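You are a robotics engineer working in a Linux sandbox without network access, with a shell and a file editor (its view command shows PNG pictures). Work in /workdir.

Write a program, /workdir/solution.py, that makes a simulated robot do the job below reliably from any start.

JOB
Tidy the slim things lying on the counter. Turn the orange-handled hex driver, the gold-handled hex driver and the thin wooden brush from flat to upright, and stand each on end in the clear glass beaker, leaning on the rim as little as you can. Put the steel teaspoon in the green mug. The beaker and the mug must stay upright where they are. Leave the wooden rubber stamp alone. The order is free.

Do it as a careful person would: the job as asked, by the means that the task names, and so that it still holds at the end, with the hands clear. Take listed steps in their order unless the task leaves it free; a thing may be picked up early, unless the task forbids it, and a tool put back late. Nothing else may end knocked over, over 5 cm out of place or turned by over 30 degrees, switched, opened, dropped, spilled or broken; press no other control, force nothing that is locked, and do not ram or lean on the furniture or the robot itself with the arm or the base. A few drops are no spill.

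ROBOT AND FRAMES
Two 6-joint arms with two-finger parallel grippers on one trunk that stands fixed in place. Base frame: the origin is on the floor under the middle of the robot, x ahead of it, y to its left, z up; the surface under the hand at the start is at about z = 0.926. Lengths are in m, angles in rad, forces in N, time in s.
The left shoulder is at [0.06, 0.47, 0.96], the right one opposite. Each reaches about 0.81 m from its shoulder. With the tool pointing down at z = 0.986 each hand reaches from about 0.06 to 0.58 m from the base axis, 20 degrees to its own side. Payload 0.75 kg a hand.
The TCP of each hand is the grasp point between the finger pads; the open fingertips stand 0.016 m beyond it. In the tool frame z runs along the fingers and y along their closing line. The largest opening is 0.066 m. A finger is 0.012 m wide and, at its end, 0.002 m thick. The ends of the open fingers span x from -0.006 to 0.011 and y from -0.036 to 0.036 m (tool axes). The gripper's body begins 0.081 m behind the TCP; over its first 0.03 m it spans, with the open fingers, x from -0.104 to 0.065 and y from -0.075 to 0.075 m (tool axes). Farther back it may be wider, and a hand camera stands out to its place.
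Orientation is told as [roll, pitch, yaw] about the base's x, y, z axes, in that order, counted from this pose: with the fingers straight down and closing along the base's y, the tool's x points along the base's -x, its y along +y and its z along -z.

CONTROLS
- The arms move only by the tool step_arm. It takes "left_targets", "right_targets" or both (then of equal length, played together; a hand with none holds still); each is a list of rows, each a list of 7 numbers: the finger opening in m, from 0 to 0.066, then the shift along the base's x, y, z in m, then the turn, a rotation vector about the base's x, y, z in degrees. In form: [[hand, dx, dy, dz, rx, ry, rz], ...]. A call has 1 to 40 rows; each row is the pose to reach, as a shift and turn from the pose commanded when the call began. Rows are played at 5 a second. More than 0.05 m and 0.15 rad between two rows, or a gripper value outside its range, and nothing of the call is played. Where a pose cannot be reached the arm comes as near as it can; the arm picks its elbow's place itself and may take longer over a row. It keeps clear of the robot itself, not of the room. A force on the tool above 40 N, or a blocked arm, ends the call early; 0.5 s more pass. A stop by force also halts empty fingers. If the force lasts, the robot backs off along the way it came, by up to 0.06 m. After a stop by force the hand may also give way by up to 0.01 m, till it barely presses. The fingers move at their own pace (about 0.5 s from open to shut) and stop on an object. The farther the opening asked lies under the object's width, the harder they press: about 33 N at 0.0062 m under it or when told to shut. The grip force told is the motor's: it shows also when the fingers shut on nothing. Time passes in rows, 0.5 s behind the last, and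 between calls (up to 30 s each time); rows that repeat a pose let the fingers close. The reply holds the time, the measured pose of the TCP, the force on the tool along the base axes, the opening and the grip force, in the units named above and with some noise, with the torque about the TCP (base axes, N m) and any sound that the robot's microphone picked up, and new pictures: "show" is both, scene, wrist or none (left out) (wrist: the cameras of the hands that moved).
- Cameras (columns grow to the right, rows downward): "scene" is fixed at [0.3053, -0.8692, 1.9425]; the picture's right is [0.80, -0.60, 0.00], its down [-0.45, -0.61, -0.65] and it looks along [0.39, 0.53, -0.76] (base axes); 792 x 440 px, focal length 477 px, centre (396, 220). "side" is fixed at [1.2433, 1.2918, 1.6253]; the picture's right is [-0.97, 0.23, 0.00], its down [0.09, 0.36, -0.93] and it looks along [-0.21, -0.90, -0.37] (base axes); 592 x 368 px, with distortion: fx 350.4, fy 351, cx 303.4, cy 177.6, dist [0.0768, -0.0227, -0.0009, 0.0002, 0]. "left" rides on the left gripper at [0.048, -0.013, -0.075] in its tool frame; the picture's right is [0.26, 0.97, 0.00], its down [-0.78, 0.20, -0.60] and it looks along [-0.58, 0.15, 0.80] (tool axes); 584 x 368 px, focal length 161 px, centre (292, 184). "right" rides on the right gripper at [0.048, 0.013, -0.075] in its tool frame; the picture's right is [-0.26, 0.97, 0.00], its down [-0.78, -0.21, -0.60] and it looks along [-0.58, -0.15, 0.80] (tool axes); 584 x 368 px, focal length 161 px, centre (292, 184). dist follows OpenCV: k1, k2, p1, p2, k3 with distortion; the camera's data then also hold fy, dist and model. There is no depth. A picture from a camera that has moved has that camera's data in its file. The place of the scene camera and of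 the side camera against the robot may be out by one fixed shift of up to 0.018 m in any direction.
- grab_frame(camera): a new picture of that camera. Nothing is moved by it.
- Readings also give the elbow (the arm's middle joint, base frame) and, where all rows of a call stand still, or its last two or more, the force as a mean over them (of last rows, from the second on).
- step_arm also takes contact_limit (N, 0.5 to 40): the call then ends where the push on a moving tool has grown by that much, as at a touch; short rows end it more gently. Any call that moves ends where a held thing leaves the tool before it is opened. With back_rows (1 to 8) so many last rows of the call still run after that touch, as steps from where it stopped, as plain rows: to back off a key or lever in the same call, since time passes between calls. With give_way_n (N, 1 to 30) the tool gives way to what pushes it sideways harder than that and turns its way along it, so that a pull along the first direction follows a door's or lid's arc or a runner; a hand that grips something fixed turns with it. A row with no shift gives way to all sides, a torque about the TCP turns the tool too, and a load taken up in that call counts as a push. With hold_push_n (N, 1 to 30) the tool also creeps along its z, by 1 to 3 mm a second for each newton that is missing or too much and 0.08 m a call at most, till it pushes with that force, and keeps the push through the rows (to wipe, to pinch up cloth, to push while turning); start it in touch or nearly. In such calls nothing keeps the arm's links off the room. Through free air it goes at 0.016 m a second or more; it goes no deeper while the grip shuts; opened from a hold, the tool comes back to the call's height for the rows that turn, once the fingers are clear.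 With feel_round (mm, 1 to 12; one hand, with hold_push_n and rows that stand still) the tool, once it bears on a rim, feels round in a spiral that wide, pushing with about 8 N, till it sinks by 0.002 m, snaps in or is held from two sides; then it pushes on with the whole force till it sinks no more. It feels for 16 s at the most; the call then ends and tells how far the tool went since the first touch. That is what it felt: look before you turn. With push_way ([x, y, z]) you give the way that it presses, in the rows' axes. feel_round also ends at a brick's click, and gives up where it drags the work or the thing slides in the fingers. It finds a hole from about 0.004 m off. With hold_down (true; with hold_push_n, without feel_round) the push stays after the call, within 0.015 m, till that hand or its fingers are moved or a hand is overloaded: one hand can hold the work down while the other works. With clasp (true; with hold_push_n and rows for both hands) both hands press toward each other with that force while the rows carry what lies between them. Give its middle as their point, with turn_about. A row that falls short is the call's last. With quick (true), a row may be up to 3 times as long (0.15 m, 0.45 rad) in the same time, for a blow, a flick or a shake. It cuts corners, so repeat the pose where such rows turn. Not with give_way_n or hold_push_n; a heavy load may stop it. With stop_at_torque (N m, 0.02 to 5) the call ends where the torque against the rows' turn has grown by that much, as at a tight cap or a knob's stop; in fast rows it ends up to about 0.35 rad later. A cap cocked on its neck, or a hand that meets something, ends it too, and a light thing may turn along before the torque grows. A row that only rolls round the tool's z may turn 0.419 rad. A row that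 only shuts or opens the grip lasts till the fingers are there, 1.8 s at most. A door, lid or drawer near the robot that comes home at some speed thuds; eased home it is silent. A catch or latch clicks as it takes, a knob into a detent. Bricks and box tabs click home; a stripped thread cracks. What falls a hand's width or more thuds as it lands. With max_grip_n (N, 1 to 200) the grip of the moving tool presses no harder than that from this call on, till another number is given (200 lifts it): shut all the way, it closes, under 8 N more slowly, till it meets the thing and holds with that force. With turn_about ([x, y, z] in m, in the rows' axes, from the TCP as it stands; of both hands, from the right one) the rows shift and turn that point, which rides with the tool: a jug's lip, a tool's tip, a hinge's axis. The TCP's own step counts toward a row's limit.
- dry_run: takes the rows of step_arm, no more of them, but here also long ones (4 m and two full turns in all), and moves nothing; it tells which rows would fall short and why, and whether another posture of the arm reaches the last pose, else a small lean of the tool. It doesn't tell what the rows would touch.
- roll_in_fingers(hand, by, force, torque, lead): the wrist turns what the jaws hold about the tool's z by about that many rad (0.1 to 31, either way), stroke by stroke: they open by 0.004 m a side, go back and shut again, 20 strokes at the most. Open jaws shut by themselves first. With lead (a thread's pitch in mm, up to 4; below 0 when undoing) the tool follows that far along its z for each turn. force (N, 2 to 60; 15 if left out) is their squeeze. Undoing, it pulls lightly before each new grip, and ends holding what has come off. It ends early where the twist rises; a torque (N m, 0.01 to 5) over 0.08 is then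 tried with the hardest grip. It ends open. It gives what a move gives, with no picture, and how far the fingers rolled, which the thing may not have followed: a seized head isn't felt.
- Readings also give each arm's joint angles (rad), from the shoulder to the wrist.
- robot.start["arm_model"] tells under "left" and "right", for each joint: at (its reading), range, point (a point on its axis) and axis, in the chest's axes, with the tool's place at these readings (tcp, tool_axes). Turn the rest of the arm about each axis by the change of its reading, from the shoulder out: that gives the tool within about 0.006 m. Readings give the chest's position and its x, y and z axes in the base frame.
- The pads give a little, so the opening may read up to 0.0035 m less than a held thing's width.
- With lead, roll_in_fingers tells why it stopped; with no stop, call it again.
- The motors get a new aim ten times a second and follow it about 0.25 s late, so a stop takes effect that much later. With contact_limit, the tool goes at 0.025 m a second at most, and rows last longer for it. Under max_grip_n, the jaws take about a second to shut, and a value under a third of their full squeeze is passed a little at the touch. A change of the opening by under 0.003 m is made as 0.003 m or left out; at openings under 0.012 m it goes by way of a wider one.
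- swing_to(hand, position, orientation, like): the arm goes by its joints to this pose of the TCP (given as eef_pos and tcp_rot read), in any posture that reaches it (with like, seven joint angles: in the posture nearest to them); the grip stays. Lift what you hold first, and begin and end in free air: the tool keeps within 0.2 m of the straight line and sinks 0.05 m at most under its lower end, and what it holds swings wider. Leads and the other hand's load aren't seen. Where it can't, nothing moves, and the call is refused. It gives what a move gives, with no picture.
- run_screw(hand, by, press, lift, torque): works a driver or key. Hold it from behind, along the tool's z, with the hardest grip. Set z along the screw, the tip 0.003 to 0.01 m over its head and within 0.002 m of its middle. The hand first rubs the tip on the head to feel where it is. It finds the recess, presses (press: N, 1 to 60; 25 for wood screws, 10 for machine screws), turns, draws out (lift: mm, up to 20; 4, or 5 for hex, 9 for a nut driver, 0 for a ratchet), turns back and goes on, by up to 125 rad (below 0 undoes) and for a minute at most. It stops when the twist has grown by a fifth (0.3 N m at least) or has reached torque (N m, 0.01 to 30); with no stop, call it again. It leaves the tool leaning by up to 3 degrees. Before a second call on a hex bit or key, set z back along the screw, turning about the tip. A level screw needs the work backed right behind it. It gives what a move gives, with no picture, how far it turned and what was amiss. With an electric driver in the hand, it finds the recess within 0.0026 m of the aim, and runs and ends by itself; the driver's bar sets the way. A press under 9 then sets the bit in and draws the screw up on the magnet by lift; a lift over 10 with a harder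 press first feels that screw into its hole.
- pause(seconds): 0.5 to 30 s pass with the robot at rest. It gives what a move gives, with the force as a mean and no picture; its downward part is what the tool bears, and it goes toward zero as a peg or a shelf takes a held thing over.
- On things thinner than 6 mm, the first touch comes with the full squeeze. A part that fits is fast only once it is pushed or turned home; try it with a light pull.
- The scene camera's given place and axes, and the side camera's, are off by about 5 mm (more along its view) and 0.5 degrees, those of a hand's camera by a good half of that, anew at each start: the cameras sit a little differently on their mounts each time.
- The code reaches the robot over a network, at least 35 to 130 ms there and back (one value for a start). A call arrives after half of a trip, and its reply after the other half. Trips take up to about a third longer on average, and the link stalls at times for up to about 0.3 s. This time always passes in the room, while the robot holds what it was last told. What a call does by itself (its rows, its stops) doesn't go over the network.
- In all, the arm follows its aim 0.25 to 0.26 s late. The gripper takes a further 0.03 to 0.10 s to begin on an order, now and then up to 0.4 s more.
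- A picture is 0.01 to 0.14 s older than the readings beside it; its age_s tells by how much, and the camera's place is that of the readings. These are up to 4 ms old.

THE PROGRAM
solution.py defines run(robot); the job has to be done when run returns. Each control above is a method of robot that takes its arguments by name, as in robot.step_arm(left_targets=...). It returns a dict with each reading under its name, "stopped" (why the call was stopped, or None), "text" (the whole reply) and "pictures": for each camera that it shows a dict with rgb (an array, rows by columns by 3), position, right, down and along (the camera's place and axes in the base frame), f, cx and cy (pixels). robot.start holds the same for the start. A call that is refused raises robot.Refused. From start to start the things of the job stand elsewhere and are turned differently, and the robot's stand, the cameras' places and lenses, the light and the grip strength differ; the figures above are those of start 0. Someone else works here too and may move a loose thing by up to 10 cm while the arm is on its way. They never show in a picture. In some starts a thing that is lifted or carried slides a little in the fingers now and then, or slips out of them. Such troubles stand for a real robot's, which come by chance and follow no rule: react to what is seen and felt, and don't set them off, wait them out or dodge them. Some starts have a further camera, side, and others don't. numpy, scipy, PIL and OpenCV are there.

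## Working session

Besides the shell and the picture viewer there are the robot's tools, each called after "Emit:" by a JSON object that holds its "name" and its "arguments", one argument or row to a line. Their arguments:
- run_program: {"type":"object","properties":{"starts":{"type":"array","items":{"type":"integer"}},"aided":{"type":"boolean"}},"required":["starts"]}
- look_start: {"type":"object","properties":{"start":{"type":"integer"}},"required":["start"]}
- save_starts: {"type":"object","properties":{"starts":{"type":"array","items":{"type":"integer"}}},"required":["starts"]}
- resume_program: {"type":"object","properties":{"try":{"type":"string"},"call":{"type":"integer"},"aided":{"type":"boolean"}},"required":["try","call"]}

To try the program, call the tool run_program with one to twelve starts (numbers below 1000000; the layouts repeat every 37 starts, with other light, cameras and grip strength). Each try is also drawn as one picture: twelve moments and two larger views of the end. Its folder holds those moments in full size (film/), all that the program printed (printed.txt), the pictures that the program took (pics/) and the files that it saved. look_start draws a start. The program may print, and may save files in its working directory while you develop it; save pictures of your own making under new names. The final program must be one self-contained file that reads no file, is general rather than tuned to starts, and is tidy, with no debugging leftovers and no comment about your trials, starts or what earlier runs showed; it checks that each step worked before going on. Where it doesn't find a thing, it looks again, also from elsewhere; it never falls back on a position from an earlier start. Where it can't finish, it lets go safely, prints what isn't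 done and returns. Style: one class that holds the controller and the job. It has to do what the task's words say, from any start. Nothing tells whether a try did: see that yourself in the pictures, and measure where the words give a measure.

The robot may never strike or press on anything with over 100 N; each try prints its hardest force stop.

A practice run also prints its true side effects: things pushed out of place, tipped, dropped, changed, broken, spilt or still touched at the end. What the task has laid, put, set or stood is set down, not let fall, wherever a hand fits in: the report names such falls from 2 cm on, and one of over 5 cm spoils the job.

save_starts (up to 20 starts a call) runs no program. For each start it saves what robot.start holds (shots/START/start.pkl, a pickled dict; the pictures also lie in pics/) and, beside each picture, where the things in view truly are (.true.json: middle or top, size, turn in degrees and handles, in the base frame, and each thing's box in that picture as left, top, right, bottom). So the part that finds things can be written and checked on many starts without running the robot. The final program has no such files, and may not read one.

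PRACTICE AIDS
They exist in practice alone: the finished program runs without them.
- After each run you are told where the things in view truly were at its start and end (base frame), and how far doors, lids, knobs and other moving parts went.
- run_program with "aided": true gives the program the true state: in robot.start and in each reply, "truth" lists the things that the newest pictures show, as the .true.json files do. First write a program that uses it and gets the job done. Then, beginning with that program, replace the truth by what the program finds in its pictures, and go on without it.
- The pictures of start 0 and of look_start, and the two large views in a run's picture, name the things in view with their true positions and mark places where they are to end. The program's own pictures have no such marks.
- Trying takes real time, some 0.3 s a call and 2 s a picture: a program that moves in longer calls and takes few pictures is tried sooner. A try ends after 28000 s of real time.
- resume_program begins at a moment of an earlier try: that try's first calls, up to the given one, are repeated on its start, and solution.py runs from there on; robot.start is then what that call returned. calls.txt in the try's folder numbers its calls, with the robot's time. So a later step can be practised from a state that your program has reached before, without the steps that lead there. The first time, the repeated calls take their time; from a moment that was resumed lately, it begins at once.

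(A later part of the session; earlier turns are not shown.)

```bash
cd /workdir; cat src/d_look.py; cat src/e_plan.py
```

```text
    # Seeing

    def snapshot(self, hand):
        """Take a picture with a hand's camera."""
        picture = self.robot.grab_frame(camera=hand)['pictures'][hand]
        joints, other = self.joints(hand), OTHER[hand]
        tcp, axes = forward(hand, joints)[:2]
        given = self.given_camera(picture)
        mount = Record(eye=axes.T @ (given.eye - tcp), axes=axes.T @ given.axes,
                       focal=given.focal, centre=given.centre)
        view = Record(hand=hand, joints=joints, mount=mount, rgb=picture['rgb'], marks={},
                      opening=self.width(hand),
                      other_arm=self.spheres(other, self.joints(other), self.width(other)))
        self.develop(view)
        return view

    def develop(self, view):
        """Work out a view's camera and its colour maps, which leave out the robot itself."""
        view.camera = self.camera(view.hand, view.joints, view.mount)
        hidden = self.finger_mask(view.hand, view.opening, 4) | self.outline(view, *view.other_arm)
        hidden[[0, -1]] = hidden[:, [0, -1]] = True
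        pixels = np.argwhere(~hidden)[::7]
        ground = back_project(view.camera, pixels[:, ::-1], COUNTER)
        work = np.linalg.norm((ground[:, :2] - CENTRE[:2]) * [1.5, 1], axis=1)
        nearest = np.argsort(np.nan_to_num(work, nan=9))[:max((work < 0.4).sum(), 800)]
        view.maps = colour_maps(view.rgb, tuple(pixels[nearest].T), hidden)
        plain = (view.maps[WARM] < 0.08) & (view.maps[STEEL] < 0.6) & ~hidden
        share = [cv2.blur(mask.astype(np.float32), (61, 61)) for mask in (plain, ~hidden)]
        view.near_plain = share[0] > 0.35 * share[1]
        view.maps[:, hidden] = np.nan

    @staticmethod
    def outline(view, centres, radii):
        """The pixels of a view that these spheres cover."""
        mask = np.zeros(view.rgb.shape[:2], np.uint8)
        for centre, radius in zip(centres, radii):
            sight = unit(centre - view.camera.eye)
            side = unit(np.cross(sight, view.camera.axes[:, 1]))
            pixels, depth = project(view.camera, centre + radius * (
                RING[:, :1] * side + RING[:, 1:2] * np.cross(sight, side)))
            if depth.min() > 0.01:
                cv2.fillConvexPoly(mask, cv2.convexHull(pixels.astype(np.int32)), 1)
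        return mask > 0

    def unblocked(self, view, ignore, near=None):
        """The view without the other things, or without those that stand in front of a point.

        Their shadows could pass for the spoon, so they are left out as well where it is sought.
        """
        centres, radii = self.covers(ignore)
        if near is None:
            radii = radii + SHADOW * ('spoon' in ignore)
        else:
            front = (centres - near)[:, :2] @ unit((view.camera.eye - near)[:2]) > -0.005
            front &= centres[:, 2] > COUNTER + 0.01
            centres, radii = centres[front], radii[front]
        maps = np.where(self.outline(view, centres, radii), np.float16('nan'), view.maps)
        return Record(**{**vars(view), 'maps': maps})

    def find_fingers(self, hand, views):
        """Tell from the open fingers in these views how far the camera is off its given place."""
        arm, shadows = self.arms[hand], []
        for view in views:
            light = cv2.GaussianBlur(view.rgb.astype(np.float32).mean(axis=2), (0, 0), 0.6)
            dark = 1 - np.minimum(light / np.percentile(light[:130], 75), 1.2)
            shadows.append(Record(camera=arm.mount, maps=dark[None].astype(np.float32)))
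        pose = fit(shadows, finger_shape(arm.mount, views[0].opening), np.eye(4),
                   np.array([0.004, 0.004, 0.004, 0, 0, 0]), 0, (12, 6, 3, 2))[0]
        arm.shift = -pose[:3, 3]
        for view in views:
            self.develop(view)

    def match(self, thing, views, tolerance):
        """Mark a thing in those views that agree, within an angle, on where it is."""
        shape, slim, finds = thing.shape, thing.shape.length > 0, []
        radius = np.inf if thing.pose is None else 0.6 * tolerance
        for view in views:
            view.marks.pop(thing.name, None)
            poses = candidates(view, shape, whereabouts(thing), radius)
            if thing.pose is not None:
                poses = np.r_[poses, [thing.pose]]
            if len(poses):
                loose = [0.004, 0.004, 0.03 * tolerance, 0, 0.3 * tolerance * slim, 0.05 * slim]
                pose, like, seen = climb([view], shape, poses, loose, shape.length / 2, self.random)
                if like > 0.5 and seen > 0.45:
                    finds.append((view, pose, like * seen))
        if not finds:
            return
        poses = np.array([pose for _, pose, _ in finds])
        eyes = np.array([view.camera.eye for view, _, _ in finds])
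        anchor = shape.length / 2 * X + shape.seed[1][2] * Z
        rays = unit(placed(poses, anchor[None])[:, 0] - eyes)
        points = eyes + rays * (COUNTER + shape.height + anchor[2] - eyes[:, 2:]) / rays[:, 2:]
        agree = dot(unit(points[:, None] - eyes), rays) > np.cos(tolerance)
        if slim:
            agree &= poses[:, :3, 0] @ poses[:, :3, 0].T > np.cos(0.1 + 2.5 * tolerance)
        best = np.argmax(agree @ [weight for _, _, weight in finds])
        if agree[best].sum() < 2:
            return
        for (view, pose, _), agrees in zip(finds, agree[best]):
            if agrees:
                spread = [0.01, 0.01, 0.1 * tolerance, 0.3 * tolerance, tolerance, 0.1 * slim]
                view.marks[thing.name] = fit([view], shape, pose, spread, shape.length / 2)[1][0]
        angle = heading(poses[best, :3, 0])
        thing.pose = resting(shape, np.r_[(points[best] - anchor[0] * level(angle))[:2], angle])

    def adjust(self, views):
        """Fit both arms' errors and the places of the marked things to all marks at once."""
        things = [thing for thing in self.things.values()
                  if any(thing.name in view.marks for view in views)]
        if not things:
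            raise RuntimeError('nothing is to be seen on the counter')
        places = np.array([[*thing.pose[:2, 3], heading(thing.pose[:3, 0])] for thing in things])
        first_slack = 30 + places.size
        freedom = [[1, 1, 1e-4 if thing.shape.round else 1] for thing in things]
        doubt = np.r_[ARM_DOUBT, ARM_DOUBT, np.ravel(freedom), np.tile(SLACK_DOUBT, len(views))]
        expected = np.r_[np.zeros(30), places.ravel(), np.zeros(6 * len(views))]
        values = np.r_[self.arms['left'].error, self.arms['right'].error, expected[30:]]
        steps = 1e-5 * np.eye(19, 18, -1)
        for scale in (30, 15, 8, 4, 2, 1, 1, 1, 1):
            normal, gradient = np.diag(doubt ** -2.0), (values - expected) / doubt ** 2
            for number, view in enumerate(views):
                arm = 15 * (view.hand == 'right') + np.arange(15)
                slack = first_slack + 6 * number + np.arange(6)
                camera = self.camera(view.hand, view.joints + values[slack], view.mount,
                                     values[arm] + steps[:, None, :15])
                for index, thing in enumerate(things):
                    marks = view.marks.get(thing.name, np.zeros((0, 8)))
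                    place = 30 + 3 * index + np.arange(3)
                    poses = resting(thing.shape, values[place] + steps[:, 15:])
                    residual = misfit(camera, placed(poses, marks[:, :3]), marks)
                    slope = (residual[1:] - residual[0]) / 1e-5
                    slope, columns = np.r_[slope, slope[:6]], np.r_[arm, place, slack]
                    weighted = 0.5 * slope * trust(residual[0] / scale)
                    normal[np.ix_(columns, columns)] += weighted @ slope.T
                    gradient[columns] += weighted @ residual[0]
            values -= np.linalg.solve(normal, gradient)
        self.arms['left'].error, self.arms['right'].error = values[:15], values[15:30]
        for thing, place in zip(things, values[30:first_slack].reshape(-1, 3)):
            thing.pose = resting(thing.shape, place)
        for view, slack in zip(views, values[first_slack:].reshape(-1, 6)):
            view.camera = self.camera(view.hand, view.joints + slack, view.mount)

    def calibrate(self, views, tolerances):
        """Match and adjust in turn, with ever tighter tolerances."""
        for tolerance in tolerances:
            for name in RODS + ('beaker',) * (tolerance < 0.1):
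                self.match(self.things[name], views, tolerance)
            self.adjust(views)

    def locate(self, thing, views, radius):
        """Look for a thing on the counter, within a radius of its last place; whether it shows."""
        shape, slim = thing.shape, thing.shape.length > 0
        views = [self.unblocked(view, [thing.name]) for view in views]

        def suggest():
            best = []
            for view in views if radius else ():
                poses = candidates(view, shape, whereabouts(thing), radius)
                moves = placed(poses, shape.length / 2 * X[None])[:, 0] - whereabouts(thing)
                poses = poses[np.linalg.norm(moves[:, :2], axis=1) < radius]
                if len(poses):
                    order = np.argsort(-evidence(*likeness([view], shape, poses)))
                    best.extend(poses[order[:400 // len(views)]])
            return np.array(best)

        spread = np.array([0.003, 0.003, 0, 0, 0, 0.04 if slim else 0.3 * (not shape.round)])
        pose, like = identify(views, shape, thing.pose if thing.state == at_rest(shape) else None,
                              suggest, spread, shape.length / 2, shape.loyalty, self.random)
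        if not like:
            return False
        if thing.name == 'mug':
            pose = self.with_handle(thing, pose[:3, 3], views)
        self.settle(thing, pose)
        return True

    def with_handle(self, mug, place, views):
        """The mug's pose at this place, turned to where green shows beside its body."""
        angles = np.linspace(0, 2 * np.pi, 48, endpoint=False)
        former = 0 if mug.pose is None else heading(mug.pose[:3, 0])
        poses = frame(place, turn(Z, former + angles))
        score = 1.0 * (angles == 0)
        for view in views:
            body = self.outline(view, place + mug.shape.cover[:3, :3], [0.046] * 3)
            green = np.where(body, np.nan, view.maps[GREEN]) - 0.3
            score += np.nansum(look_up(green, *project(view.camera, placed(poses, MUG_HANDLE)),
                                       np.nan), axis=1)
        return poses[np.argmax(score)]

    def settle(self, thing, pose):
        """Note where a thing rests on the counter; what stands in it goes along."""
        for other in self.things.values():
            if other.state in ('standing', 'inside') and other.shape.vessel == thing.name:
                other.pose = shifted(other.pose, pose[:3, 3] - thing.pose[:3, 3])
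        thing.pose, thing.state = pose, at_rest(thing.shape)

    def scan(self, hand, targets, weights, views, near):
        """Look at weighted points from a new side; those that were well seen lose weight."""
        earlier = np.array([view.joints for view in views if view.hand == hand] + [REST + 9])

        def sharpness(rays, seen):
            distance = np.linalg.norm(rays, axis=-1)
            steep = ramp(-rays[..., 2] / distance, 0.3, 0.7)
            return seen * np.minimum(1, near / distance) ** 2 * steep

        def merit(joints, rays, seen):
            apart = (joints[:, None] - earlier) * [2, 1.5, 1.5, 1, 1.5, 0.6]
            novelty = np.minimum(np.linalg.norm(apart, axis=-1).min(axis=1), 2)
            return sharpness(rays, seen) @ weights / weights.sum() * (
                (0.2 + novelty) if near < 0.35 else (1 + 0.2 * novelty))

        self.travel(hand, self.viewpoint(hand, targets, merit, border=20))
        views.append(self.snapshot(hand))
        camera = views[-1].camera
        seen = np.isfinite(look_up(views[-1].maps[DARK], *project(camera, targets), np.nan))
        return weights * (1 - 0.6 * sharpness(targets - camera.eye, seen))

    def survey(self):
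        """Look the counter over, calibrate both arms on what lies there and find everything."""
        views, weights = [], np.ones(len(WORK_AREA))
        for hand in OTHER:
            self.rest(hand)
        for hand in OTHER:
            for _ in range(3):
                weights = self.scan(hand, WORK_AREA, weights, views, 0.4)
            self.find_fingers(hand, views[-3:])
            self.rest(hand)
        self.calibrate(views, [0.17])
        for name in ('mug', 'beaker', 'spoon'):
            self.locate(self.things[name], views, np.inf)
        places = np.array([middle(thing) for thing in self.things.values()
                           if thing.pose is not None and thing.name != 'mug'])
        targets = np.r_[places + 0.04 * X, places - 0.04 * X] if len(places) > 2 else WORK_AREA
        for hand in OTHER:
            for _ in range(4):
                self.scan(hand, targets, np.ones(len(targets)), views, 0.33)
            self.rest(hand)
        self.calibrate(views, [0.17, 0.06, 0.025])
        for thing in self.things.values():
            thing.state = 'lost'
        for name in ('mug', 'beaker', *RODS, 'stamp', 'spoon'):
            self.locate(self.things[name], views, np.inf)
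        self.surveyed = True

    # Planning

    def strain(self, hand, tools, opening, ignore):
        """The cost of passing through the tool poses along the last axis; infinite if it cannot.

        Postures that were tried before cost more, so that a failure is not simply repeated.
        """
        joints = self.solve(hand, tools[..., :3, 3], tools[..., :3, :3])
        room = joint_room(joints).min(axis=-1)
        possible = ((room > 0.02) & ~overreached(joints).any(axis=-1)
                    & (np.ptp(joints, axis=-2).max(axis=-1) < 1.0))
        gap = np.zeros(room.shape)
        gap[possible] = np.concatenate([
            self.clearance(hand, batch, opening, ignore, tips_down=True, alone=True).min(axis=-1)
            for batch in np.array_split(joints[possible], possible.sum() // 300 + 1)])
        cost = (5 * ramp(room, 0.3, 0) ** 2 + 5 * ramp(gap, 0.016, 0) ** 2
                + 0.7 * ramp(joints[..., 2].min(axis=-1), STRETCHED_ELBOW + 0.1, 0.7)
                + 0.1 * joints[..., 0, 3] ** 2 + 0.03 * joints[..., 0, 5] ** 2)
        for tried in self.arms[hand].tried:
            cost += 1.2 * ramp(np.linalg.norm(joints - tried, axis=-1).min(axis=-1), 0.3, 0)
        return np.where(gap > 0.002, cost, np.inf)

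    def reach_cost(self, hand, thing, tools, opening):
        """The cost of bringing the fingers around a thing at these tool poses and lifting it."""
        way = np.stack([tools, drawn_back(tools, STAND_OFF), lifted(tools)], axis=-3)
        return self.strain(hand, way, opening, [thing.name])

    @staticmethod
    def pinches(thing, rough):
        """Ways to pinch a lying thing: the tool in its frame, and its pose in the shut fingers.

        A rough pinch only has to shift the thing; if it comes askew, it turns it as it shuts.
        """
        pinches = []
        for *point, width, cost in thing.shape.holds:
            if point[0] < RIM_HEIGHT and not rough:
                continue
            skew, roll, pitch, side = combinations(
                np.radians([0, -25, 25, -45, 45] if rough else [0]),
                np.radians(np.linspace(-30, 30, 9)),
                np.radians(np.arange(-50, 51, 10) if rough else np.arange(-8, 53, 7.5)), [0, np.pi])
            square = turn(Y, pitch) @ TOOL_DOWN @ turn(Z, side)
            axes = turn(Z, skew) @ turn(X, roll) @ square
            opening = np.maximum(width + 0.01, AJAR) + 0.022 * np.abs(np.tan(skew))
            corner = 0.005 * np.abs(axes[:, 2, 0]) + (opening / 2 + 0.001) * np.abs(axes[:, 2, 1])
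            depth = (thing.shape.height + point[2] - corner) / -axes[:, 2, 2]
            contact = FINGERTIP - np.outer(depth, Z)
            costs = (cost + (roll / 0.3) ** 2 + (skew / 0.4) ** 2
                     + 3 * ramp(depth, 0.005, 0.0015) ** 2
                     + ((pitch / 0.7) ** 2 if rough else ((pitch - 0.38) / 0.4) ** 2 + 0.5 * side))
            tools = frame(point - apply(axes, contact), axes)
            held = frame(contact - apply(transposed(square), point), transposed(square))
            pinches += [Record(tool=tools[n], held=held[n], roll=roll[n], opening=opening[n],
                               cost=costs[n], width=width, along=point[0])
                        for n in np.flatnonzero(depth > 0.0015)]
        return sorted(pinches, key=lambda pinch: pinch.cost)

    def likely_hand(self, thing):
        """The hand that will probably put a thing in its vessel."""
        vessel = middle(self.things[thing.shape.vessel])
        return min(OTHER, key=lambda hand: np.linalg.norm(whereabouts(thing) - SHOULDER[hand])
                   + 10 * max(np.linalg.norm(vessel - SHOULDER[hand]) - 0.72, 0))

    def room_in_beaker(self, rod, spots):
        """How far spots, counted from the beaker's middle, are from the other rods in it."""
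        room = np.full(spots.shape[:-1], 0.0215)
        for other in map(self.things.get, RODS):
            if other is not rod and other.state == 'standing':
                bulk = placed(other.pose, other.shape.bulk[:, :3]) - middle(self.things['beaker'])
                apart = np.linalg.norm((spots[..., None, :] - bulk)[..., :2], axis=-1)
                room = np.minimum(room, (apart - other.shape.bulk[:, 3]).min(axis=-1))
        return room

    def spot(self, thing, hand):
        """Where a thing is to stand, from the middle of its vessel.

        The rods share three spots near the wall; the one that faces the last rod's arm comes last.
        """
        if thing.name not in RODS:
            return np.zeros(3)
        centre = middle(self.things['beaker'])
        shoulders = [SHOULDER[self.likely_hand(other)] for other in map(self.things.get, RODS)
                     if other is not thing and other.state != 'standing']
        gate = heading([SHOULDER[hand], *shoulders][-1] - centre)
        angles = np.linspace(-np.pi / 3, np.pi / 3, 41)
        spots = SPOT_RADIUS * level(gate + angles[:, None] + np.radians([0, 120, -120]))
        room, needed = self.room_in_beaker(thing, spots).clip(None, 0.02), 1 + len(shoulders)
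        best = np.argmax(np.sort(room)[:, -needed] - 0.002 * np.abs(angles))
        free = spots[best, np.argsort(room[best])[-needed:]]
        return min(free, key=lambda spot: spot @ sum(shoulders, -len(shoulders) * centre))

    def entry(self, thing, spot):
        """Where a thing passes its vessel's rim: near its spot, with the most room around it."""
        if thing.name not in RODS:
            return spot
        distance, index = combinations(np.linspace(0, 0.014, 15), range(len(RING)))
        points = spot + distance[:, None] * RING[index]
        room = np.minimum(self.room_in_beaker(thing, points),
                          BORE_RADIUS - np.linalg.norm(points, axis=1))
        return points[np.argmax(room - 0.1 * distance)]

    def upright(self, thing, spot, spin):
        """The pose of a thing that stands on a spot in its vessel."""
        vessel = self.things[thing.shape.vessel]
        foot = vessel.pose[:3, 3] + spot + vessel.shape.floor * Z
        return frame(foot, turn(Z, spin) @ turn(Y, -np.pi / 2))

    def way_in(self, hand, thing, held, spot):
        """The best way to stand a thing, held so, on a spot: beside, over, down and away."""
        spins = np.linspace(0, 2 * np.pi, 48, endpoint=False)
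        down = self.upright(thing, spot, spins) @ np.linalg.inv(held)
        back = -STAND_OFF * down[:, :3, 2]
        aside = 0.07 * unit(back * [1, 1, 0])
        vessel, entry = self.things[thing.shape.vessel], self.entry(thing, spot)
        rise = entry - spot + (RIM_HEIGHT + OVER_RIM - vessel.shape.floor) * Z
        shifts = np.stack(np.broadcast_arrays(aside + rise, rise, 0 * rise, back), axis=1)
        tools = frame(down[:, None, :3, 3] + shifts, down[:, None, :3, :3])
        costs = self.strain(hand, tools, thing.shape.holds[0, 3] + LET_GO, [thing.name])
        bulk = thing.shape.bulk
        lane = np.linspace(tools[:, 0], tools[:, 1], 6) @ held
        gap = self.gaps(placed(lane, bulk[:, :3]), bulk[:, 3], [thing.name, vessel.name])
        costs += 8 * ramp(gap.min(axis=(0, 2)), 0.007, -0.003) ** 2
        if self.arms[hand].load:
            joints = self.solve(hand, tools[:, 0, :3, 3], tools[:, 0, :3, :3])
            costs += 0.3 * np.linalg.norm(joints - self.joints(hand), axis=1).clip(0, 1)
        best = np.argmin(costs)
        return Record(cost=costs[best], spin=spins[best], spot=spot, entry=entry,
                      tools=tools[best], vessel_place=middle(vessel))

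    def berths(self, thing):
        """Free poses on the counter, inside the area that things have been seen to lie on."""
        x, y, angle = combinations(np.arange(0.38, 0.68, 0.03), np.arange(-0.6, 0.5, 0.04),
                                   np.linspace(0, 2 * np.pi, 16, endpoint=False))
        feet = np.c_[x, y] - thing.shape.length / 2 * level(angle)[:, :2]
        poses = resting(thing.shape, np.c_[feet, angle])
        ends = placed(poses, np.outer([-0.01, thing.shape.length + 0.01], X))[..., :2]
        known = np.array(self.footprints)
        sides = [known * [0, 0.85] + [x, 0] for x in (0.39, 0.7)]
        area = Delaunay(np.concatenate([known, *sides]), qhull_options='QJ')
        poses = poses[(area.find_simplex(ends) >= 0).all(axis=1)]
        bulk = thing.shape.bulk
        gap = self.gaps(placed(poses, bulk[:, :3]), bulk[:, 3], [thing.name]).min(axis=1)
        return poses[gap > 0.022]

    def onward_costs(self, thing, poses):
        """Roughly what it costs to bring a thing to each of these poses and on to its vessel.

        At a high price, it may also be shifted once more by the hand that reaches the vessel.
        """
        fine, rough = ([pinch for pinch in self.pinches(thing, rough)
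                        if pinch.tool[1, 1] ** 2 > 0.999] for rough in (False, True))
        options = [(hand, pinch, self.way_in(hand, thing, pinch.held, self.spot(thing, hand)).cost)
                   for hand in OTHER for pinch in fine[:8]]
        able, _, least = min(options, key=lambda option: option[2])
        options += [(able, pinch, least + 12) for pinch in rough if abs(pinch.tool[0, 2]) > 0.6]
        costs = np.full(len(poses), np.inf)
        for hand, pinch, cost in options:
            dear = np.flatnonzero(costs > cost + pinch.cost + 1)
            costs[dear] = np.minimum(costs[dear], cost + pinch.cost + self.reach_cost(
                hand, thing, poses[dear] @ pinch.tool, 0.04))
        ends = placed(poses, np.outer([0, thing.shape.length], X))
        return costs + 2.5 + 3 * np.linalg.norm(ends - middle(thing), axis=-1).mean(axis=-1)

    def laying(self, hand, thing, pinch, berths):
        """The tool poses that lay a pinched thing on these berths, and their costs."""
        tools = berths @ frame(np.zeros(3), turn(X, pinch.roll)) @ np.linalg.inv(pinch.held)
        return tools, self.reach_cost(hand, thing, tools, pinch.width + LET_GO)

    def plan(self, thing):
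        """The cheapest hand and pinch for a lying thing, and whether it has to be shifted first."""
        best = Record(cost=np.inf)
        for rough in (False, True):
            pinches = self.pinches(thing, rough)
            tools = thing.pose @ np.array([pinch.tool for pinch in pinches])
            if rough:
                if best.cost < 5:
                    break
                berths = self.berths(thing)
                onward = self.onward_costs(thing, berths)
            for hand in OTHER:
                costs = self.reach_cost(hand, thing, tools, OPEN)
                costs += [pinch.cost for pinch in pinches]
                for index in np.argsort(costs)[:25 if rough else None]:
                    if costs[index] >= best.cost:
                        break
                    pinch = pinches[index]
                    cost = pinch.cost + self.reach_cost(hand, thing, tools[[index]],
                                                        max(pinch.opening, OPEN))[0]
                    if rough:
                        cost += np.min(onward + self.laying(hand, thing, pinch, berths)[1],
                                       initial=np.inf)
                    else:
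                        cost += self.way_in(hand, thing, pinch.held, self.spot(thing, hand)).cost
                    if cost < best.cost:
                        best = Record(cost=cost, hand=hand, pinch=pinch, shift_first=rough)
        return best

    def plan_lift(self, rod):
        """The cheapest hand and pinch to lift a leaning rod straight out of the beaker.

        Its tool poses have the fingers around the rod, before that, and with the rod lifted.
        """
        best = Record(cost=np.inf)
        spins = frame(np.zeros(3), turn(X, np.linspace(0, 2 * np.pi, 48, endpoint=False)))
        for hand in OTHER:
            for pinch in self.pinches(rod, False):
                if pinch.roll == 0 and pinch.cost < best.cost:
                    around = drawn_back(rod.pose @ spins @ pinch.tool, -0.002)
                    tools = np.stack([around, drawn_back(around, STAND_OFF),
                                      shifted(around, (RIM_HEIGHT + 2 * OVER_RIM) * Z)], axis=1)
                    costs = pinch.cost + self.strain(hand, tools, OPEN, [rod.name])
                    costs += self.way_in(hand, rod, pinch.held, self.spot(rod, hand)).cost
                    if costs.min() < best.cost:
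                        best = Record(cost=costs.min(), hand=hand, pinch=pinch,
                                      tools=tools[np.argmin(costs)])
        return best

    def stroke(self, hand, thing):
        """The best way to rake a thing toward a shoulder with the leaning fingers.

        Its tool poses have the fingertips just beyond the thing, down there, and drawn in.
        """
        points = placed(thing.pose, thing.shape.holds[:, :3])
        index, beyond, tilt = combinations(range(len(points)), np.arange(0.012, 0.03, 0.002),
                                           np.radians(np.arange(25, 56)))
        bearing = heading(points[index, None] - SHOULDER[hand])
        drawn, rise = np.array([0, 0, 1]), np.array([0.005, -0.004, -0.004])
        axes = turn(Z, bearing) @ turn(Y, 0.35 * drawn - tilt[:, None]) @ TOOL_DOWN
        corner = (points[index, None] + np.outer(rise, Z)
                  + (beyond[:, None] - RAKE * drawn)[..., None] * level(bearing))
        tools = frame(corner - apply(axes, FINGER_HULL[0, 0]), axes)
        bulk = thing.shape.bulk
        swept = placed(thing.pose, bulk[:, :3]) - RAKE / 2 * level(bearing)
        gap = self.gaps(swept, bulk[:, 3] + RAKE / 2, [thing.name]).min(axis=-1)
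        costs = self.strain(hand, tools, AJAR, [thing.name]) - 400 * beyond
        costs[gap < 0] = np.inf
        best = np.argmin(costs)
        return Record(cost=costs[best], hand=hand, tools=tools[best])
```

```bash
cd /workdir; cat src/f_job.py
```

```text
    # Keeping track of things

    def is_gone(self, thing, views):
        """Whether close views show a thing's place on the counter, but not the thing."""
        close = [self.unblocked(view, [thing.name]) for view in views
                 if np.linalg.norm(view.camera.eye - middle(thing)) < 0.4]
        if not close:
            return False
        spread = np.array([0.002, 0.002, 0, 0, 0, 0.02])
        _, like, seen = climb(close, thing.shape, thing.pose[None], spread,
                              thing.shape.length / 2, self.random)
        return like < 0.25 and seen > 0.7

    def refresh(self, views):
        """Check that the things in close view are where they were, and follow any that moved."""
        for thing in self.things.values():
            if thing.state == at_rest(thing.shape) and self.is_gone(thing, views):
                if not self.locate(thing, views, LARGEST_MOVE):
                    thing.state = 'lost'

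    def confirm(self, hand, thing, radius=LARGEST_MOVE):
        """Look at a lying thing under a hand, and check that it is still there."""
        expected, views = thing.pose, [self.snapshot(hand)]
        if not self.locate(thing, views, radius) or displacement(thing, expected) > 0.02:
            thing.state = 'lost'
            raise RuntimeError('it is not where it was')
        return views

    def search(self, thing):
        """Look for a lost thing on the counter from ever new sides, first around its last place.

        Two views have to show enough of it at the same place; otherwise it is missing.
        """
        def around(centre, radius):
            return 0.02 + np.exp(-dot(*[(WORK_AREA - centre)[:, :2]] * 2) / radius ** 2)

        last, views, sightings = thing.pose, [], []
        targets, enough = WORK_AREA + thing.shape.seed[1][2] * Z, 0.45 if thing.shape.round else 0.7
        weights = around(whereabouts(thing), 0.15)
        for look in range(8):
            aim = WORK_AREA[np.argmax(weights)]
            hand = min(OTHER, key=lambda hand: np.linalg.norm(aim - SHOULDER[hand]))
            self.rest(OTHER[hand])
            weights = self.scan(hand, targets, weights, views, 0.25)
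            if self.locate(thing, views[-1:], np.inf if last is None else 0.15 + 0.05 * look):
                if likeness(views[-1:], thing.shape, thing.pose)[1] > enough:
                    if any(displacement(thing, sighting) < 0.02 for sighting in sightings):
                        return
                    sightings.append(thing.pose)
                    weights = around(middle(thing), 0.1)
                self.settle(thing, last)
                thing.state = 'lost'
        thing.state = 'missing'

    def review(self, rod):
        """Look into the beaker from new sides for a lost rod; whether it stands there."""
        views = []
        for hand in [*OTHER, *OTHER]:
            self.rest(OTHER[hand])
            self.watch(hand, self.things['beaker'], rod.pose[None], level(2.0 * len(views)))
            views.append(self.snapshot(hand))
            if len(views) > 1 and self.inspect(rod, views):
                return True
        return False

    def measure(self, hand, views):
        """Find how the load sits in the fingers; its likeness if it is seen there."""
        load, tool = self.arms[hand].load, frame(*self.tool(hand))
        thing, expected, pivot = load.thing, tool @ load.held, load.pinch.along
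        views = [self.unblocked(view, [thing.name], expected[:3, 3]) for view in views]
        inside = self.over_vessel(thing) and expected[2, 3] < COUNTER + RIM_HEIGHT / 2
        spread = np.array([0.004, 0.001, 0.002, 0, 0.015 if inside else 0.05, 0.015])

        def suggest():
            slides = self.random.normal(0, [0.012, 0.001, 0.002, 0, 0.25, 0.015], (1500, 6))
            return nudged(expected, slides * np.linspace(0, 1, 1500)[:, None], pivot)

        pose, like = identify(views, thing.shape, expected, suggest, spread, pivot,
                              thing.shape.loyalty, self.random)
        thing.pose = pose if like else expected
        load.held = np.linalg.inv(tool) @ thing.pose
        return like

    def inspect(self, thing, views):
        """Find how a rod stands in its vessel; its likeness if it is seen there."""
        shape, vessel = thing.shape, self.things[thing.shape.vessel]
        views = [self.unblocked(view, [thing.name], middle(vessel)) for view in views]

        def suggest(count=4000):
            feet, tops = (radius * np.sqrt(self.random.random((count, 1)))
                          * level(self.random.uniform(0, 2 * np.pi, count))
                          for radius in (0.025, 0.035))
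            axis = unit(tops - feet + (RIM_HEIGHT - vessel.shape.floor) * Z)
            poses = self.upright(thing, feet, self.random.uniform(0, 2 * np.pi, count))
            tilts = turn(unit(np.cross(Z, axis)), np.arccos(axis[:, 2]))
            return frame(poses[:, :3, 3], tilts @ poses[:, :3, :3])

        spread = np.array([0.0005, 0.002, 0.002, 0, 0.03, 0.03])
        pose, like = identify(views, shape, thing.pose, suggest, spread, shape.length / 3, 1.4,
                              self.random)
        if like:
            thing.pose, thing.state = pose, 'standing'
        return like

    # Handling things

    def move_tool(self, hand, tool, **manner):
        self.glide(hand, tool[:3, 3], tool[:3, :3], **manner)

    def approach(self, hand, tool):
        """Travel to a tool pose, which is the way out again of the close work that follows."""
        joints = self.solve(hand, tool[:3, 3], tool[:3, :3])
        self.arms[hand].tried.append(joints)
        self.travel(hand, joints)
        self.arms[hand].exit = tool

    def withdraw(self, hand):
        """Leave close work for free air; empty fingers open a little first."""
        arm = self.arms[hand]
        if arm.exit is not None:
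            if not arm.load and arm.opening == SHUT:
                self.grip(hand, max(self.width(hand) + LET_GO, AJAR))
            self.move_tool(hand, arm.exit, step=0.006)
            arm.exit = None

    def take(self, hand, thing, pinch, way_out):
        """Shut the fingers on a thing, check that they have it, and lift it."""
        arm = self.arms[hand]
        self.grip(hand, SHUT)
        if not pinch.width / 4 < self.width(hand) < pinch.width + 0.004:
            raise RuntimeError('the fingers missed it')
        arm.load = Record(thing=thing, pinch=pinch, held=pinch.held, width=self.width(hand))
        thing.state, arm.exit = 'held', way_out
        self.withdraw(hand)

    def pick(self, hand, thing, pinch):
        """Pinch a lying thing, looking again on the way down, and lift it."""
        self.grip(hand, max(pinch.opening, OPEN))
        self.approach(hand, drawn_back(thing.pose @ pinch.tool, STAND_OFF))
        self.refresh(self.confirm(hand, thing))
        self.move_tool(hand, drawn_back(thing.pose @ pinch.tool, 0.02), settle=True)
        self.confirm(hand, thing, 0)
        tool, thing.origin = thing.pose @ pinch.tool, thing.pose
        self.grip(hand, pinch.opening)
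        self.move_tool(hand, drawn_back(tool, 0.004), settle=True)
        self.glide(hand, tool[:3, 3] - 0.003 * Z, tool[:3, :3], step=0.003, settle=True)
        self.take(hand, thing, pinch, lifted(tool))
        self.leave_edge(hand)

    def leave_edge(self, hand):
        """Bring a load away from the counter's edge before it is raised, as far as it can go."""
        tcp, axes = self.tool(hand)
        lack = SAFE_X - self.load_spheres(hand, self.joints(hand))[0][:, 0].min()
        ways = tcp + np.linspace(0, max(lack, 0) * (X + np.outer([0, -0.5, 0.5, -1, 1], Y)), 9)
        joints = self.solve(hand, ways, axes)
        gap, room = self.free_room(hand, joints), joint_room(joints)
        free = ((gap > min(gap[0, 0] - 0.003, 0.02)) & (room > min(room[0, 0] - 0.01, 0.05))
                & (joints[..., 2] > min(joints[0, 0, 2] - 0.01, STRETCHED_ELBOW)))
        steps = np.cumprod(free, axis=0).sum(axis=0) - 1
        if lack * steps.max() / 8 > 0.01:
            self.glide(hand, ways[steps.max(), np.argmax(steps)], step=0.015)

    def rake(self, thing):
        """Draw a thing that is beyond a pinch's reach nearer with the fingertips, if possible."""
        stroke = min((self.stroke(hand, thing) for hand in OTHER), key=lambda stroke: stroke.cost)
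        hand, (above, down, drawn) = stroke.hand, stroke.tools
        if stroke.cost == np.inf or np.linalg.norm(middle(thing) - SHOULDER[hand]) < 0.62:
            return False
        self.rest(OTHER[hand])
        self.grip(hand, AJAR)
        self.approach(hand, drawn_back(above, STAND_OFF))
        self.refresh(self.confirm(hand, thing))
        thing.state = 'lost'
        self.move_tool(hand, above)
        self.move_tool(hand, down, step=0.004, settle=True)
        self.arms[hand].exit = lifted(drawn)
        self.move_tool(hand, drawn, step=0.004)
        thing.pose = shifted(thing.pose, (drawn - down)[:3, 3] * [0.5, 0.5, 0])
        self.withdraw(hand)
        return True

    def let_go(self, hand, state):
        """Open the fingers a little and draw them back."""
        self.ease(hand)
        arm, tool = self.arms[hand], frame(*self.tool(hand))
        arm.load.thing.pose, arm.load.thing.state = tool @ arm.load.held, state
        arm.load, arm.exit = None, drawn_back(tool, STAND_OFF)
        self.withdraw(hand)

    def lay(self, hand):
        """Lay the load on the counter where it can best be taken on, or else where it was.

        If it has tipped in the fingers, the hand comes in higher and the counter turns it back.
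        """
        load = self.arms[hand].load
        thing, berths = load.thing, np.r_[self.berths(load.thing), [load.thing.origin]]
        tools, costs = self.laying(hand, thing, load.pinch, berths)
        if self.things[thing.shape.vessel].state == 'standing':
            costs += np.minimum(self.onward_costs(thing, berths), 50)
        best = np.argmin(costs) if costs.min() < np.inf else -1
        bulk = placed(berths[best], thing.shape.bulk[:, :3]), thing.shape.bulk[:, 3]
        needed = min(self.gaps(*bulk).min() - 0.003, 0.008)
        lowest = placed(tools[best] @ load.held, thing.shape.bulk[:, :3])[:, 2].min()
        self.approach(hand, shifted(lifted(tools[best]), max(COUNTER - lowest, 0) * Z))
        self.refresh([self.snapshot(hand)])
        if self.gaps(*bulk).min() < needed:
            raise RuntimeError('its place is taken')
        self.move_tool(hand, drawn_back(tools[best], 0.01), settle=True)
        self.move_tool(hand, tools[best], step=0.003, settle=True)
        self.let_go(hand, 'lying')
        thing.pose = berths[best]
        self.confirm(hand, thing)

    def watch(self, hand, vessel, poses, across):
        """Aim a hand's camera anew at a vessel and at a slim thing on its way into it.

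        It had best look along the way across, in which the other hand sees the least.
        """
        wall = np.concatenate([middle(vessel) + height * Z + RIM_RADIUS * RING[::3]
                               for height in vessel.shape.hoops])
        rods = placed(poses[::-1], np.outer([0.005, 0.04, 0.08, 0.15], X)).reshape(-1, 3)

        def merit(joints, rays, seen):
            sight = rays[:, :len(wall)].mean(axis=1)
            distance, sight = np.linalg.norm(sight, axis=-1), unit(sight)
            novelty = ramp(np.abs(joints - self.joints(hand)).max(axis=1), 0, 0.5)
            near = np.minimum(1, 0.22 / distance) * ramp(distance, 0.12, 0.2)
            aimed = (0.5 + np.abs(sight @ across)) * ramp(-sight[:, 2], 0.25, 0.6)
            return seen.mean(axis=1) ** 3 * near * aimed * novelty

        self.travel(hand, self.viewpoint(hand, np.r_[wall, rods], merit, [vessel.name], 25,
                                         len(wall) + 3))

    def follow_vessel(self, vessel, views, radius):
        """Look for a vessel around its place, unless the first view is far; whether it shows."""
        if np.linalg.norm(views[0].camera.eye - middle(vessel)) > vessel.shape.sight:
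            return False
        if any(self.locate(vessel, views[:count], radius) for count in range(len(views), 0, -1)):
            return True
        if self.is_gone(vessel, views[:1]):
            vessel.state = 'lost'
            raise RuntimeError(f'the {vessel.name} is not where it was')
        return False

    def look_in(self, hand, radius):
        """See the load and its vessel with both hands' cameras; whether each of them shows.

        What does not show is taken to be as it was. The spoon mirrors what is around it,
        so it is only measured against the counter, and does not have to show.
        """
        load = self.arms[hand].load
        thing, vessel = load.thing, self.things[load.thing.shape.vessel]
        views = [self.snapshot(OTHER[hand]), self.snapshot(hand)]
        found = self.follow_vessel(vessel, views, radius)
        if thing.name in RODS:
            return self.measure(hand, views) > 0, found
        thing.pose = frame(*self.tool(hand)) @ load.held
        if not self.over_vessel(thing):
            self.measure(hand, views[:1])
        return True, found

    def come_beside(self, hand):
        """Turn the load upright beside its vessel, in the other hand's view; give the way in.

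        If the other hand does not see the vessel, the loaded hand goes and looks for itself.
        """
        arm, load, measured, found = self.arms[hand], self.arms[hand].load, False, False
        thing, vessel = load.thing, self.things[load.thing.shape.vessel]
        for _ in range(5):
            way = self.way_in(hand, thing, load.held, self.spot(thing, hand))
            if way.cost == np.inf:
                raise RuntimeError(f'no way into the {vessel.name}')
            joints = self.solve(hand, way.tools[:, :3, 3], way.tools[:, :3, :3])
            offset = np.linalg.norm(way.tools[0, :3, 3] - self.tool(hand)[0])
            if offset > 0.032 or np.abs(joints[0] - self.joints(hand)).max() > 0.4:
                self.travel(hand, joints[0])
            elif measured and found:
                return way
            arm.booked = list(joints[[1, 3, 2]])
            self.watch(OTHER[hand], vessel, way.tools[:3] @ load.held, way.tools[2, :3, 1])
            arm.booked = []
            measured, shows = self.look_in(hand, LARGEST_MOVE)
            found = found or shows
            if not found:
                self.watch(hand, vessel, way.tools[:0], Z)
                found = self.follow_vessel(vessel, [self.snapshot(hand)], LARGEST_MOVE)
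        raise RuntimeError(f'it does not show beside the {vessel.name}')

    def lower(self, hand, way, height):
        """Move the load to where it is upright at a height on its way in, and look at it there.

        Gives how far it is off, as a share of the tolerance.
        """
        arm, load = self.arms[hand], self.arms[hand].load
        thing, vessel = load.thing, self.things[load.thing.shape.vessel]
        spot = way.entry if height > 0.06 else way.spot
        tool = self.upright(thing, spot + height * Z, way.spin) @ np.linalg.inv(load.held)
        if self.clearance(hand, self.solve(hand, tool[:3, 3], tool[:3, :3]), load.width) < -0.004:
            raise RuntimeError('it has slid too far in the fingers')
        outside = height > RIM_HEIGHT - vessel.shape.floor
        if outside:
            arm.exit = tool
        self.move_tool(hand, tool, step=0.006, settle=height > 0.01)
        self.look_in(hand, LARGEST_MOVE if outside else NUDGE)
        if np.linalg.norm(middle(vessel) - way.vessel_place) > 0.015:
            raise RuntimeError(f'the {vessel.name} has been moved')
        miss = thing.pose[:3, 3] - self.upright(thing, spot + max(height, 0) * Z, 0)[:3, 3]
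        return max(np.linalg.norm(miss[:2]) / 0.0027, miss[2] / 0.006, lean(thing) / 0.028)

    def line_up(self, hand, way, height, slack=1.0):
        """Bring the load upright to a height on its way in, correcting by sight."""
        if not any(self.lower(hand, way, height) < slack * share for share in (1, 1.2, 1.5, 2)):
            raise RuntimeError('it cannot be lined up')

    def stand_rod(self, hand):
        """Set the held rod on its end in the beaker, let go and see how the rods stand."""
        rod, way = self.arms[hand].load.thing, self.come_beside(hand)
        self.line_up(hand, way, RIM_HEIGHT + OVER_RIM - SHAPES['beaker'].floor)
        self.lower(hand, way, 0.07)
        self.line_up(hand, way, 0.052)
        for tolerance in (1.4, 1.8, np.inf):
            self.line_up(hand, way, 0.014)
            if self.lower(hand, way, -PRESS) < tolerance:
                break
        self.let_go(hand, 'standing')
        views = [self.snapshot(OTHER[hand]), self.snapshot(hand)]
        if not self.inspect(rod, views):
            rod.state = 'lost'
        for other in map(self.things.get, RODS):
            if other is not rod and other.state == 'standing':
                former = other.pose
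                if not self.inspect(other, views) and self.is_gone(other, views):
                    other.state = 'lost'
                elif lean(other) < LEANING:
                    other.pose = former

    def straighten(self, rod):
        """Lift a rod that has come to lean out of the beaker and stand it anew, if possible."""
        plan = self.plan_lift(rod)
        if plan.cost == np.inf:
            return False
        hand, tools, pinched = plan.hand, plan.tools, plan.pinch.along * X[None]
        self.rest(OTHER[hand])
        self.grip(hand, OPEN)
        self.approach(hand, tools[1])
        self.arms[hand].booked = list(self.solve(hand, tools[::-1, :3, 3], tools[0, :3, :3]))
        self.watch(OTHER[hand], self.things['beaker'], rod.pose[None], tools[0, :3, 1])
        self.arms[hand].booked = []
        for distance, tolerance in ((0.025, 0.015), (0, 0.008)):
            former, views = rod.pose, [self.snapshot(OTHER[hand]), self.snapshot(hand)]
            if not self.inspect(rod, views) or displacement(rod, former) > tolerance:
                raise RuntimeError('it does not lean as it seemed to')
            tools = shifted(tools, placed(rod.pose, pinched) - placed(former, pinched))
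            self.move_tool(hand, drawn_back(tools[0], distance), settle=True)
        self.take(hand, rod, plan.pinch, tools[2])
        self.stand_rod(hand)
        return True

    def put_spoon(self, hand):
        """Lower the held spoon to the mug's floor, let go and see that the mug is around it."""
        spoon, way = self.arms[hand].load.thing, self.come_beside(hand)
        self.line_up(hand, way, RIM_HEIGHT + OVER_RIM - SHAPES['mug'].floor, slack=2.5)
        self.line_up(hand, way, 0.002, slack=3)
        self.let_go(hand, 'lost')
        self.locate(self.things['mug'], [self.snapshot(OTHER[hand])], LARGEST_MOVE)
        if self.over_vessel(spoon):
            spoon.state = 'inside'

    # The job

    def recover(self):
        """Get both hands free and in free air, and learn where everything is."""
        for hand, arm in self.arms.items():
            arm.booked = []
            if self.has_slipped(hand):
                thing = arm.load.thing
                thing.pose, thing.state = frame(*self.tool(hand)) @ arm.load.held, 'lost'
                arm.load = None
            self.withdraw(hand)
            if arm.load:
                self.rest(OTHER[hand])
                self.lay(hand)
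        if not self.surveyed:
            self.survey()
        for thing in sorted(self.things.values(), key=lambda thing: thing.shape.length):
            if thing.state == 'lost':
                if not (thing.name in RODS and self.over_vessel(thing) and self.review(thing)):
                    self.search(thing)
            if thing.state == at_rest(thing.shape):
                self.footprints.extend(tips(thing)[:, :2])

    def advance(self, thing):
        """Do the next step for a thing, or first for a rod that leans; whether there was one."""
        for rod in map(self.things.get, RODS):
            if rod.state == 'standing' and lean(rod) > LEANING and self.lifts_left:
                self.lifts_left -= 1
                if self.straighten(rod):
                    return True
        if thing.state != 'lying' or self.things[thing.shape.vessel].state != 'standing':
            return False
        plan = self.plan(thing)
        if plan.cost == np.inf:
            return self.rake(thing)
        self.rest(OTHER[plan.hand])
        self.grip(OTHER[plan.hand], WIDE)
        self.pick(plan.hand, thing, plan.pinch)
        if plan.shift_first:
            self.lay(plan.hand)
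        elif thing.name in RODS:
            self.stand_rod(plan.hand)
        else:
            self.put_spoon(plan.hand)
        return True

    def persist(self, label, step, *arguments):
        """Repeat a step while it has more to do, recovering from setbacks on the way."""
        for _ in range(8):
            try:
                self.recover()
                if not step(*arguments):
                    return
            except (RuntimeError, self.robot.Refused) as setback:
                print(f'{label}: {setback}')

    def finish(self):
        for hand in OTHER:
            self.rest(hand)

    def undone(self):
        return [thing for thing in map(self.things.get, ORDER)
                if thing.state not in ('standing', 'inside')]

    def doubt(self):
        """Have all that is missing looked for again, and what is left to do, with its vessel."""
        left = [name for thing in self.undone() for name in (thing.name, thing.shape.vessel)]
        for thing in self.things.values():
            if thing.state == 'missing' or (thing.name in left and thing.state != 'held'):
                thing.state = 'lost'

    def work(self):
        """Do the job, going round again for what is left, and say what could not be done."""
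        for rounds_left in (2, 1, 0):
            for name in ORDER:
                self.persist(name, self.advance, self.things[name])
            if rounds_left and self.undone():
                self.doubt()
        self.persist('at the end', self.finish)
        for thing in self.undone():
            print(f'Not done: the {thing.name} is {thing.state}, not in the {thing.shape.vessel}.')


def run(robot):
    Tidier(robot).work()
```

```bash
cd /workdir; cat runs/027_start115/printed.txt; ls runs/027_start115; grep -n "no way\|setback" -n runs/027_start115/trace.txt | head; tail -60 runs/027_start115/trace.txt
```

```text
231 spoon: no way into the mug
leans [('ora', 'stand', 0.4), ('gol', 'stand', 1.6), ('bru', 'stand', 0.3), ('spo', 'insid', 0.6)]
calls.txt
film
film.png
log.pkl
pics
printed.txt
solution.py
trace.txt
137:231 PRINT spoon: no way into the mug
184 glide right [ 0.429 -0.006  1.111] err [-0.5  0.8 -0.7] [0.1 0.1 0.3] tipz 183.9 F [-11.0, -8.5, 2.3]
186 #118 locate beaker True [] [0.4419 0.0222 0.926 ] [1. 0. 0.]
186 #119 measure brush True [] tip in thing [129.5   2.7  -2.9] pitch -8.8 yaw -0.3 foot [ -7.5 -14.8  54.4] lean [0.2 0.1]
188 glide right [ 0.429 -0.006  1.074] err [0.4 0.  1.2] [ 0.1 -0.1  0.2] tipz 148.7 F [0.6, 0.9, -8.3]
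190 #122 locate beaker False [] [0.4419 0.0222 0.926 ] [1. 0. 0.]
190 #123 locate beaker True [] [0.4414 0.0219 0.926 ] [1. 0. 0.]
190 #124 measure brush True [] tip in thing [127.4   2.4  -4. ] pitch -7.8 yaw -1.6 foot [ -8.2 -12.7  21.3] lean [ 0.9 -1.4]
192 glide right [ 0.429 -0.006  1.072] err [-0.   0.4  1.9] [ 0.1 -0.1 -0. ] tipz 147.3 F [3.6, 2.2, -5.4]
194 #127 locate beaker False [] [0.4414 0.0219 0.926 ] [1. 0. 0.]
194 #128 locate beaker True [] [0.4413 0.0219 0.926 ] [1. 0. 0.]
194 #129 measure brush True [] tip in thing [129.    3.3  -3.8] pitch -8.4 yaw -1.5 foot [ -5.3 -16.   18.3] lean [-0.   0.5]
195 glide right [ 0.428 -0.005  1.056] err [ 0.3 -0.4  7. ] [ 0.6 -0.4 -0.2] tipz 137.1 F [2.7, 0.5, 9.9]
197 #132 locate beaker False [] [0.4413 0.0219 0.926 ] [1. 0. 0.]
197 #133 locate beaker True [] [0.4413 0.022  0.926 ] [1. 0. 0.]
197 #134 measure brush True [] tip in thing [127.7   3.5  -4.7] pitch -8.7 yaw -1.5 foot [ -5.4 -16.    9.4] lean [-0.3 -0.3]
199 grip right 0.025 0.025 tipz 136.1
200 glide right [ 0.415 -0.053  1.056] err [-0.6  0.6  0.5] [-0.4  0.1  0.1] tipz 130.0 F [12.2, 10.6, -5.9]
202 #137 inspect brush True [] foot [ -3.  -18.1   4.2] lean [-0.3  0.2]
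202 #138 inspect orange driver False [] [0.4558 0.0211 0.9309] [-0.007  0.001  1.   ]
202 #139 inspect gold driver True [] foot [-7.6 17.9  8.9] lean [ 1.  -0.7]
202 plan spoon right 2.5 s98 p15 r0  
204 grip left 0.066 0.066 tipz 273.6
205 grip right 0.026 0.025 tipz 131.6
212 #141 locate spoon True [] [ 0.4292 -0.3848  0.933 ] [0.746 0.666 0.   ]
215 glide right [ 0.511 -0.312  0.962] err [ 0.3 -0.1  0.2] [ 0.  -0.2  0.2] tipz 20.8 F [24.5, 9.7, 3.0]
216 #143 locate spoon True [] [ 0.4297 -0.3837  0.933 ] [0.75  0.661 0.   ]
217 grip right 0.017 0.017 tipz 20.7
219 glide right [ 0.509 -0.314  0.947] err [ 0.1 -1.5 -0.2] [-0.4 -0.3 -0.2] tipz 4.9 F [17.2, 6.7, 0.7]
221 glide right [ 0.508 -0.315  0.94 ] err [ 0.7 -0.7  4.1] [ 0.2 -0.4  0.2] tipz 2.3 F [12.1, 5.4, 20.5]
222 grip right 0.0 0.007 tipz 1.9
223 glide right [ 0.512 -0.311  0.987] err [0.7 0.2 0.1] [-0.  -0.2  0.1] tipz 45.7 F [-22.6, -9.4, -7.1]
231 #146 locate mug True [] [ 0.5487 -0.0968  0.926 ] [ 0.966 -0.259  0.   ]
231 #147 measure spoon True [] tip in thing [94.2 -1.6 -9. ] pitch 10.8 yaw -0.5 foot [-11.8 -79.3 109.3] lean [1.2 4.4]
231 PRINT spoon: no way into the mug
236 glide right [ 0.44  -0.203  0.953] err [0.9 0.7 1.2] [ 0.2 -0.2 -0.1] tipz 12.1 F [1.3, 0.3, -7.6]
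238 glide right [ 0.44  -0.206  0.943] err [0.6 0.2 2. ] [ 0.1 -0.4  0.1] tipz 3.2 F [-2.2, -2.4, 5.6]
240 grip right 0.0186 0.0182 tipz 3.3
241 glide right [ 0.44  -0.193  0.993] err [ 0.6 -0.  -0.4] [ 0.4 -0.   0. ] tipz 51.2 F [-15.8, -14.4, -6.5]
242 #150 locate spoon True [] [ 0.4414 -0.31    0.933 ] [-0.005  1.     0.   ]
242 plan spoon right 2.9 s98 p22 r0  
243 grip left 0.066 0.066 tipz 271.3
244 grip right 0.026 0.0256 tipz 51.8
246 #152 locate spoon True [] [ 0.4408 -0.3089  0.933 ] [-0.  1.  0.]
248 glide right [ 0.441 -0.195  0.961] err [0.2 0.6 1.3] [ 0.2 -0.4 -0.1] tipz 21.6 F [-14.0, -13.6, -3.7]
249 #154 locate spoon True [] [ 0.4411 -0.3086  0.933 ] [-0.005  1.     0.   ]
250 grip right 0.017 0.0166 tipz 21.2
252 glide right [ 0.441 -0.201  0.946] err [ 0.9 -0.   1.1] [ 0.2 -0.4  0.1] tipz 6.6 F [-12.8, -10.0, -1.7]
254 glide right [ 0.441 -0.203  0.94 ] err [0.8 1.3 5.3] [ 0.5 -0.7  0.2] tipz 4.1 F [-6.7, -4.4, 8.7]
255 grip right 0.0 0.0068 tipz 3.9
256 glide right [ 0.44  -0.195  0.986] err [ 0.7  1.  -1.6] [ 0.1  0.  -0.1] tipz 43.8 F [-15.3, -14.4, -6.3]
262 #157 locate mug True [] [ 0.5486 -0.0968  0.926 ] [ 0.966 -0.259  0.   ]
262 #158 measure spoon False [] tip in thing [96.8 -0.  -5.1] pitch 22.0 yaw 0.0 foot [-71.3  -7.  105.9] lean [0.4 0.1]
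264 glide right [ 0.539 -0.098  1.142] err [ 1.  -0.2 -0.9] [0.  0.1 0.1] tipz 205.9 F [-10.9, -10.9, -5.1]
266 #161 locate mug True [] [ 0.549  -0.0973  0.926 ] [ 0.966 -0.259  0.   ]
267 glide right [ 0.54  -0.099  1.044] err [-1.2  1.4 -3.7] [-0.   0.6  0.4] tipz 104.9 F [-1.8, -0.8, 4.0]
269 #164 locate mug True [] [ 0.5488 -0.0971  0.926 ] [ 0.966 -0.259  0.   ]
271 grip right 0.0187 0.0187 tipz 103.0
272 glide right [ 0.492 -0.104  1.059] err [-0.1 -0.2 -2.1] [ 0.1  0.3 -0.1] tipz 121.2 F [11.0, 14.0, -1.0]
273 #166 locate mug True [] [ 0.5491 -0.0965  0.926 ] [ 0.966 -0.259  0.   ]
275 clock {'swing_to': (33, 128), 'step_arm': (157, 1830), 'grab_frame': (85, 118)} wall 2134 cpu 53 sim 466.5 rss 268 began 15:25:58
```

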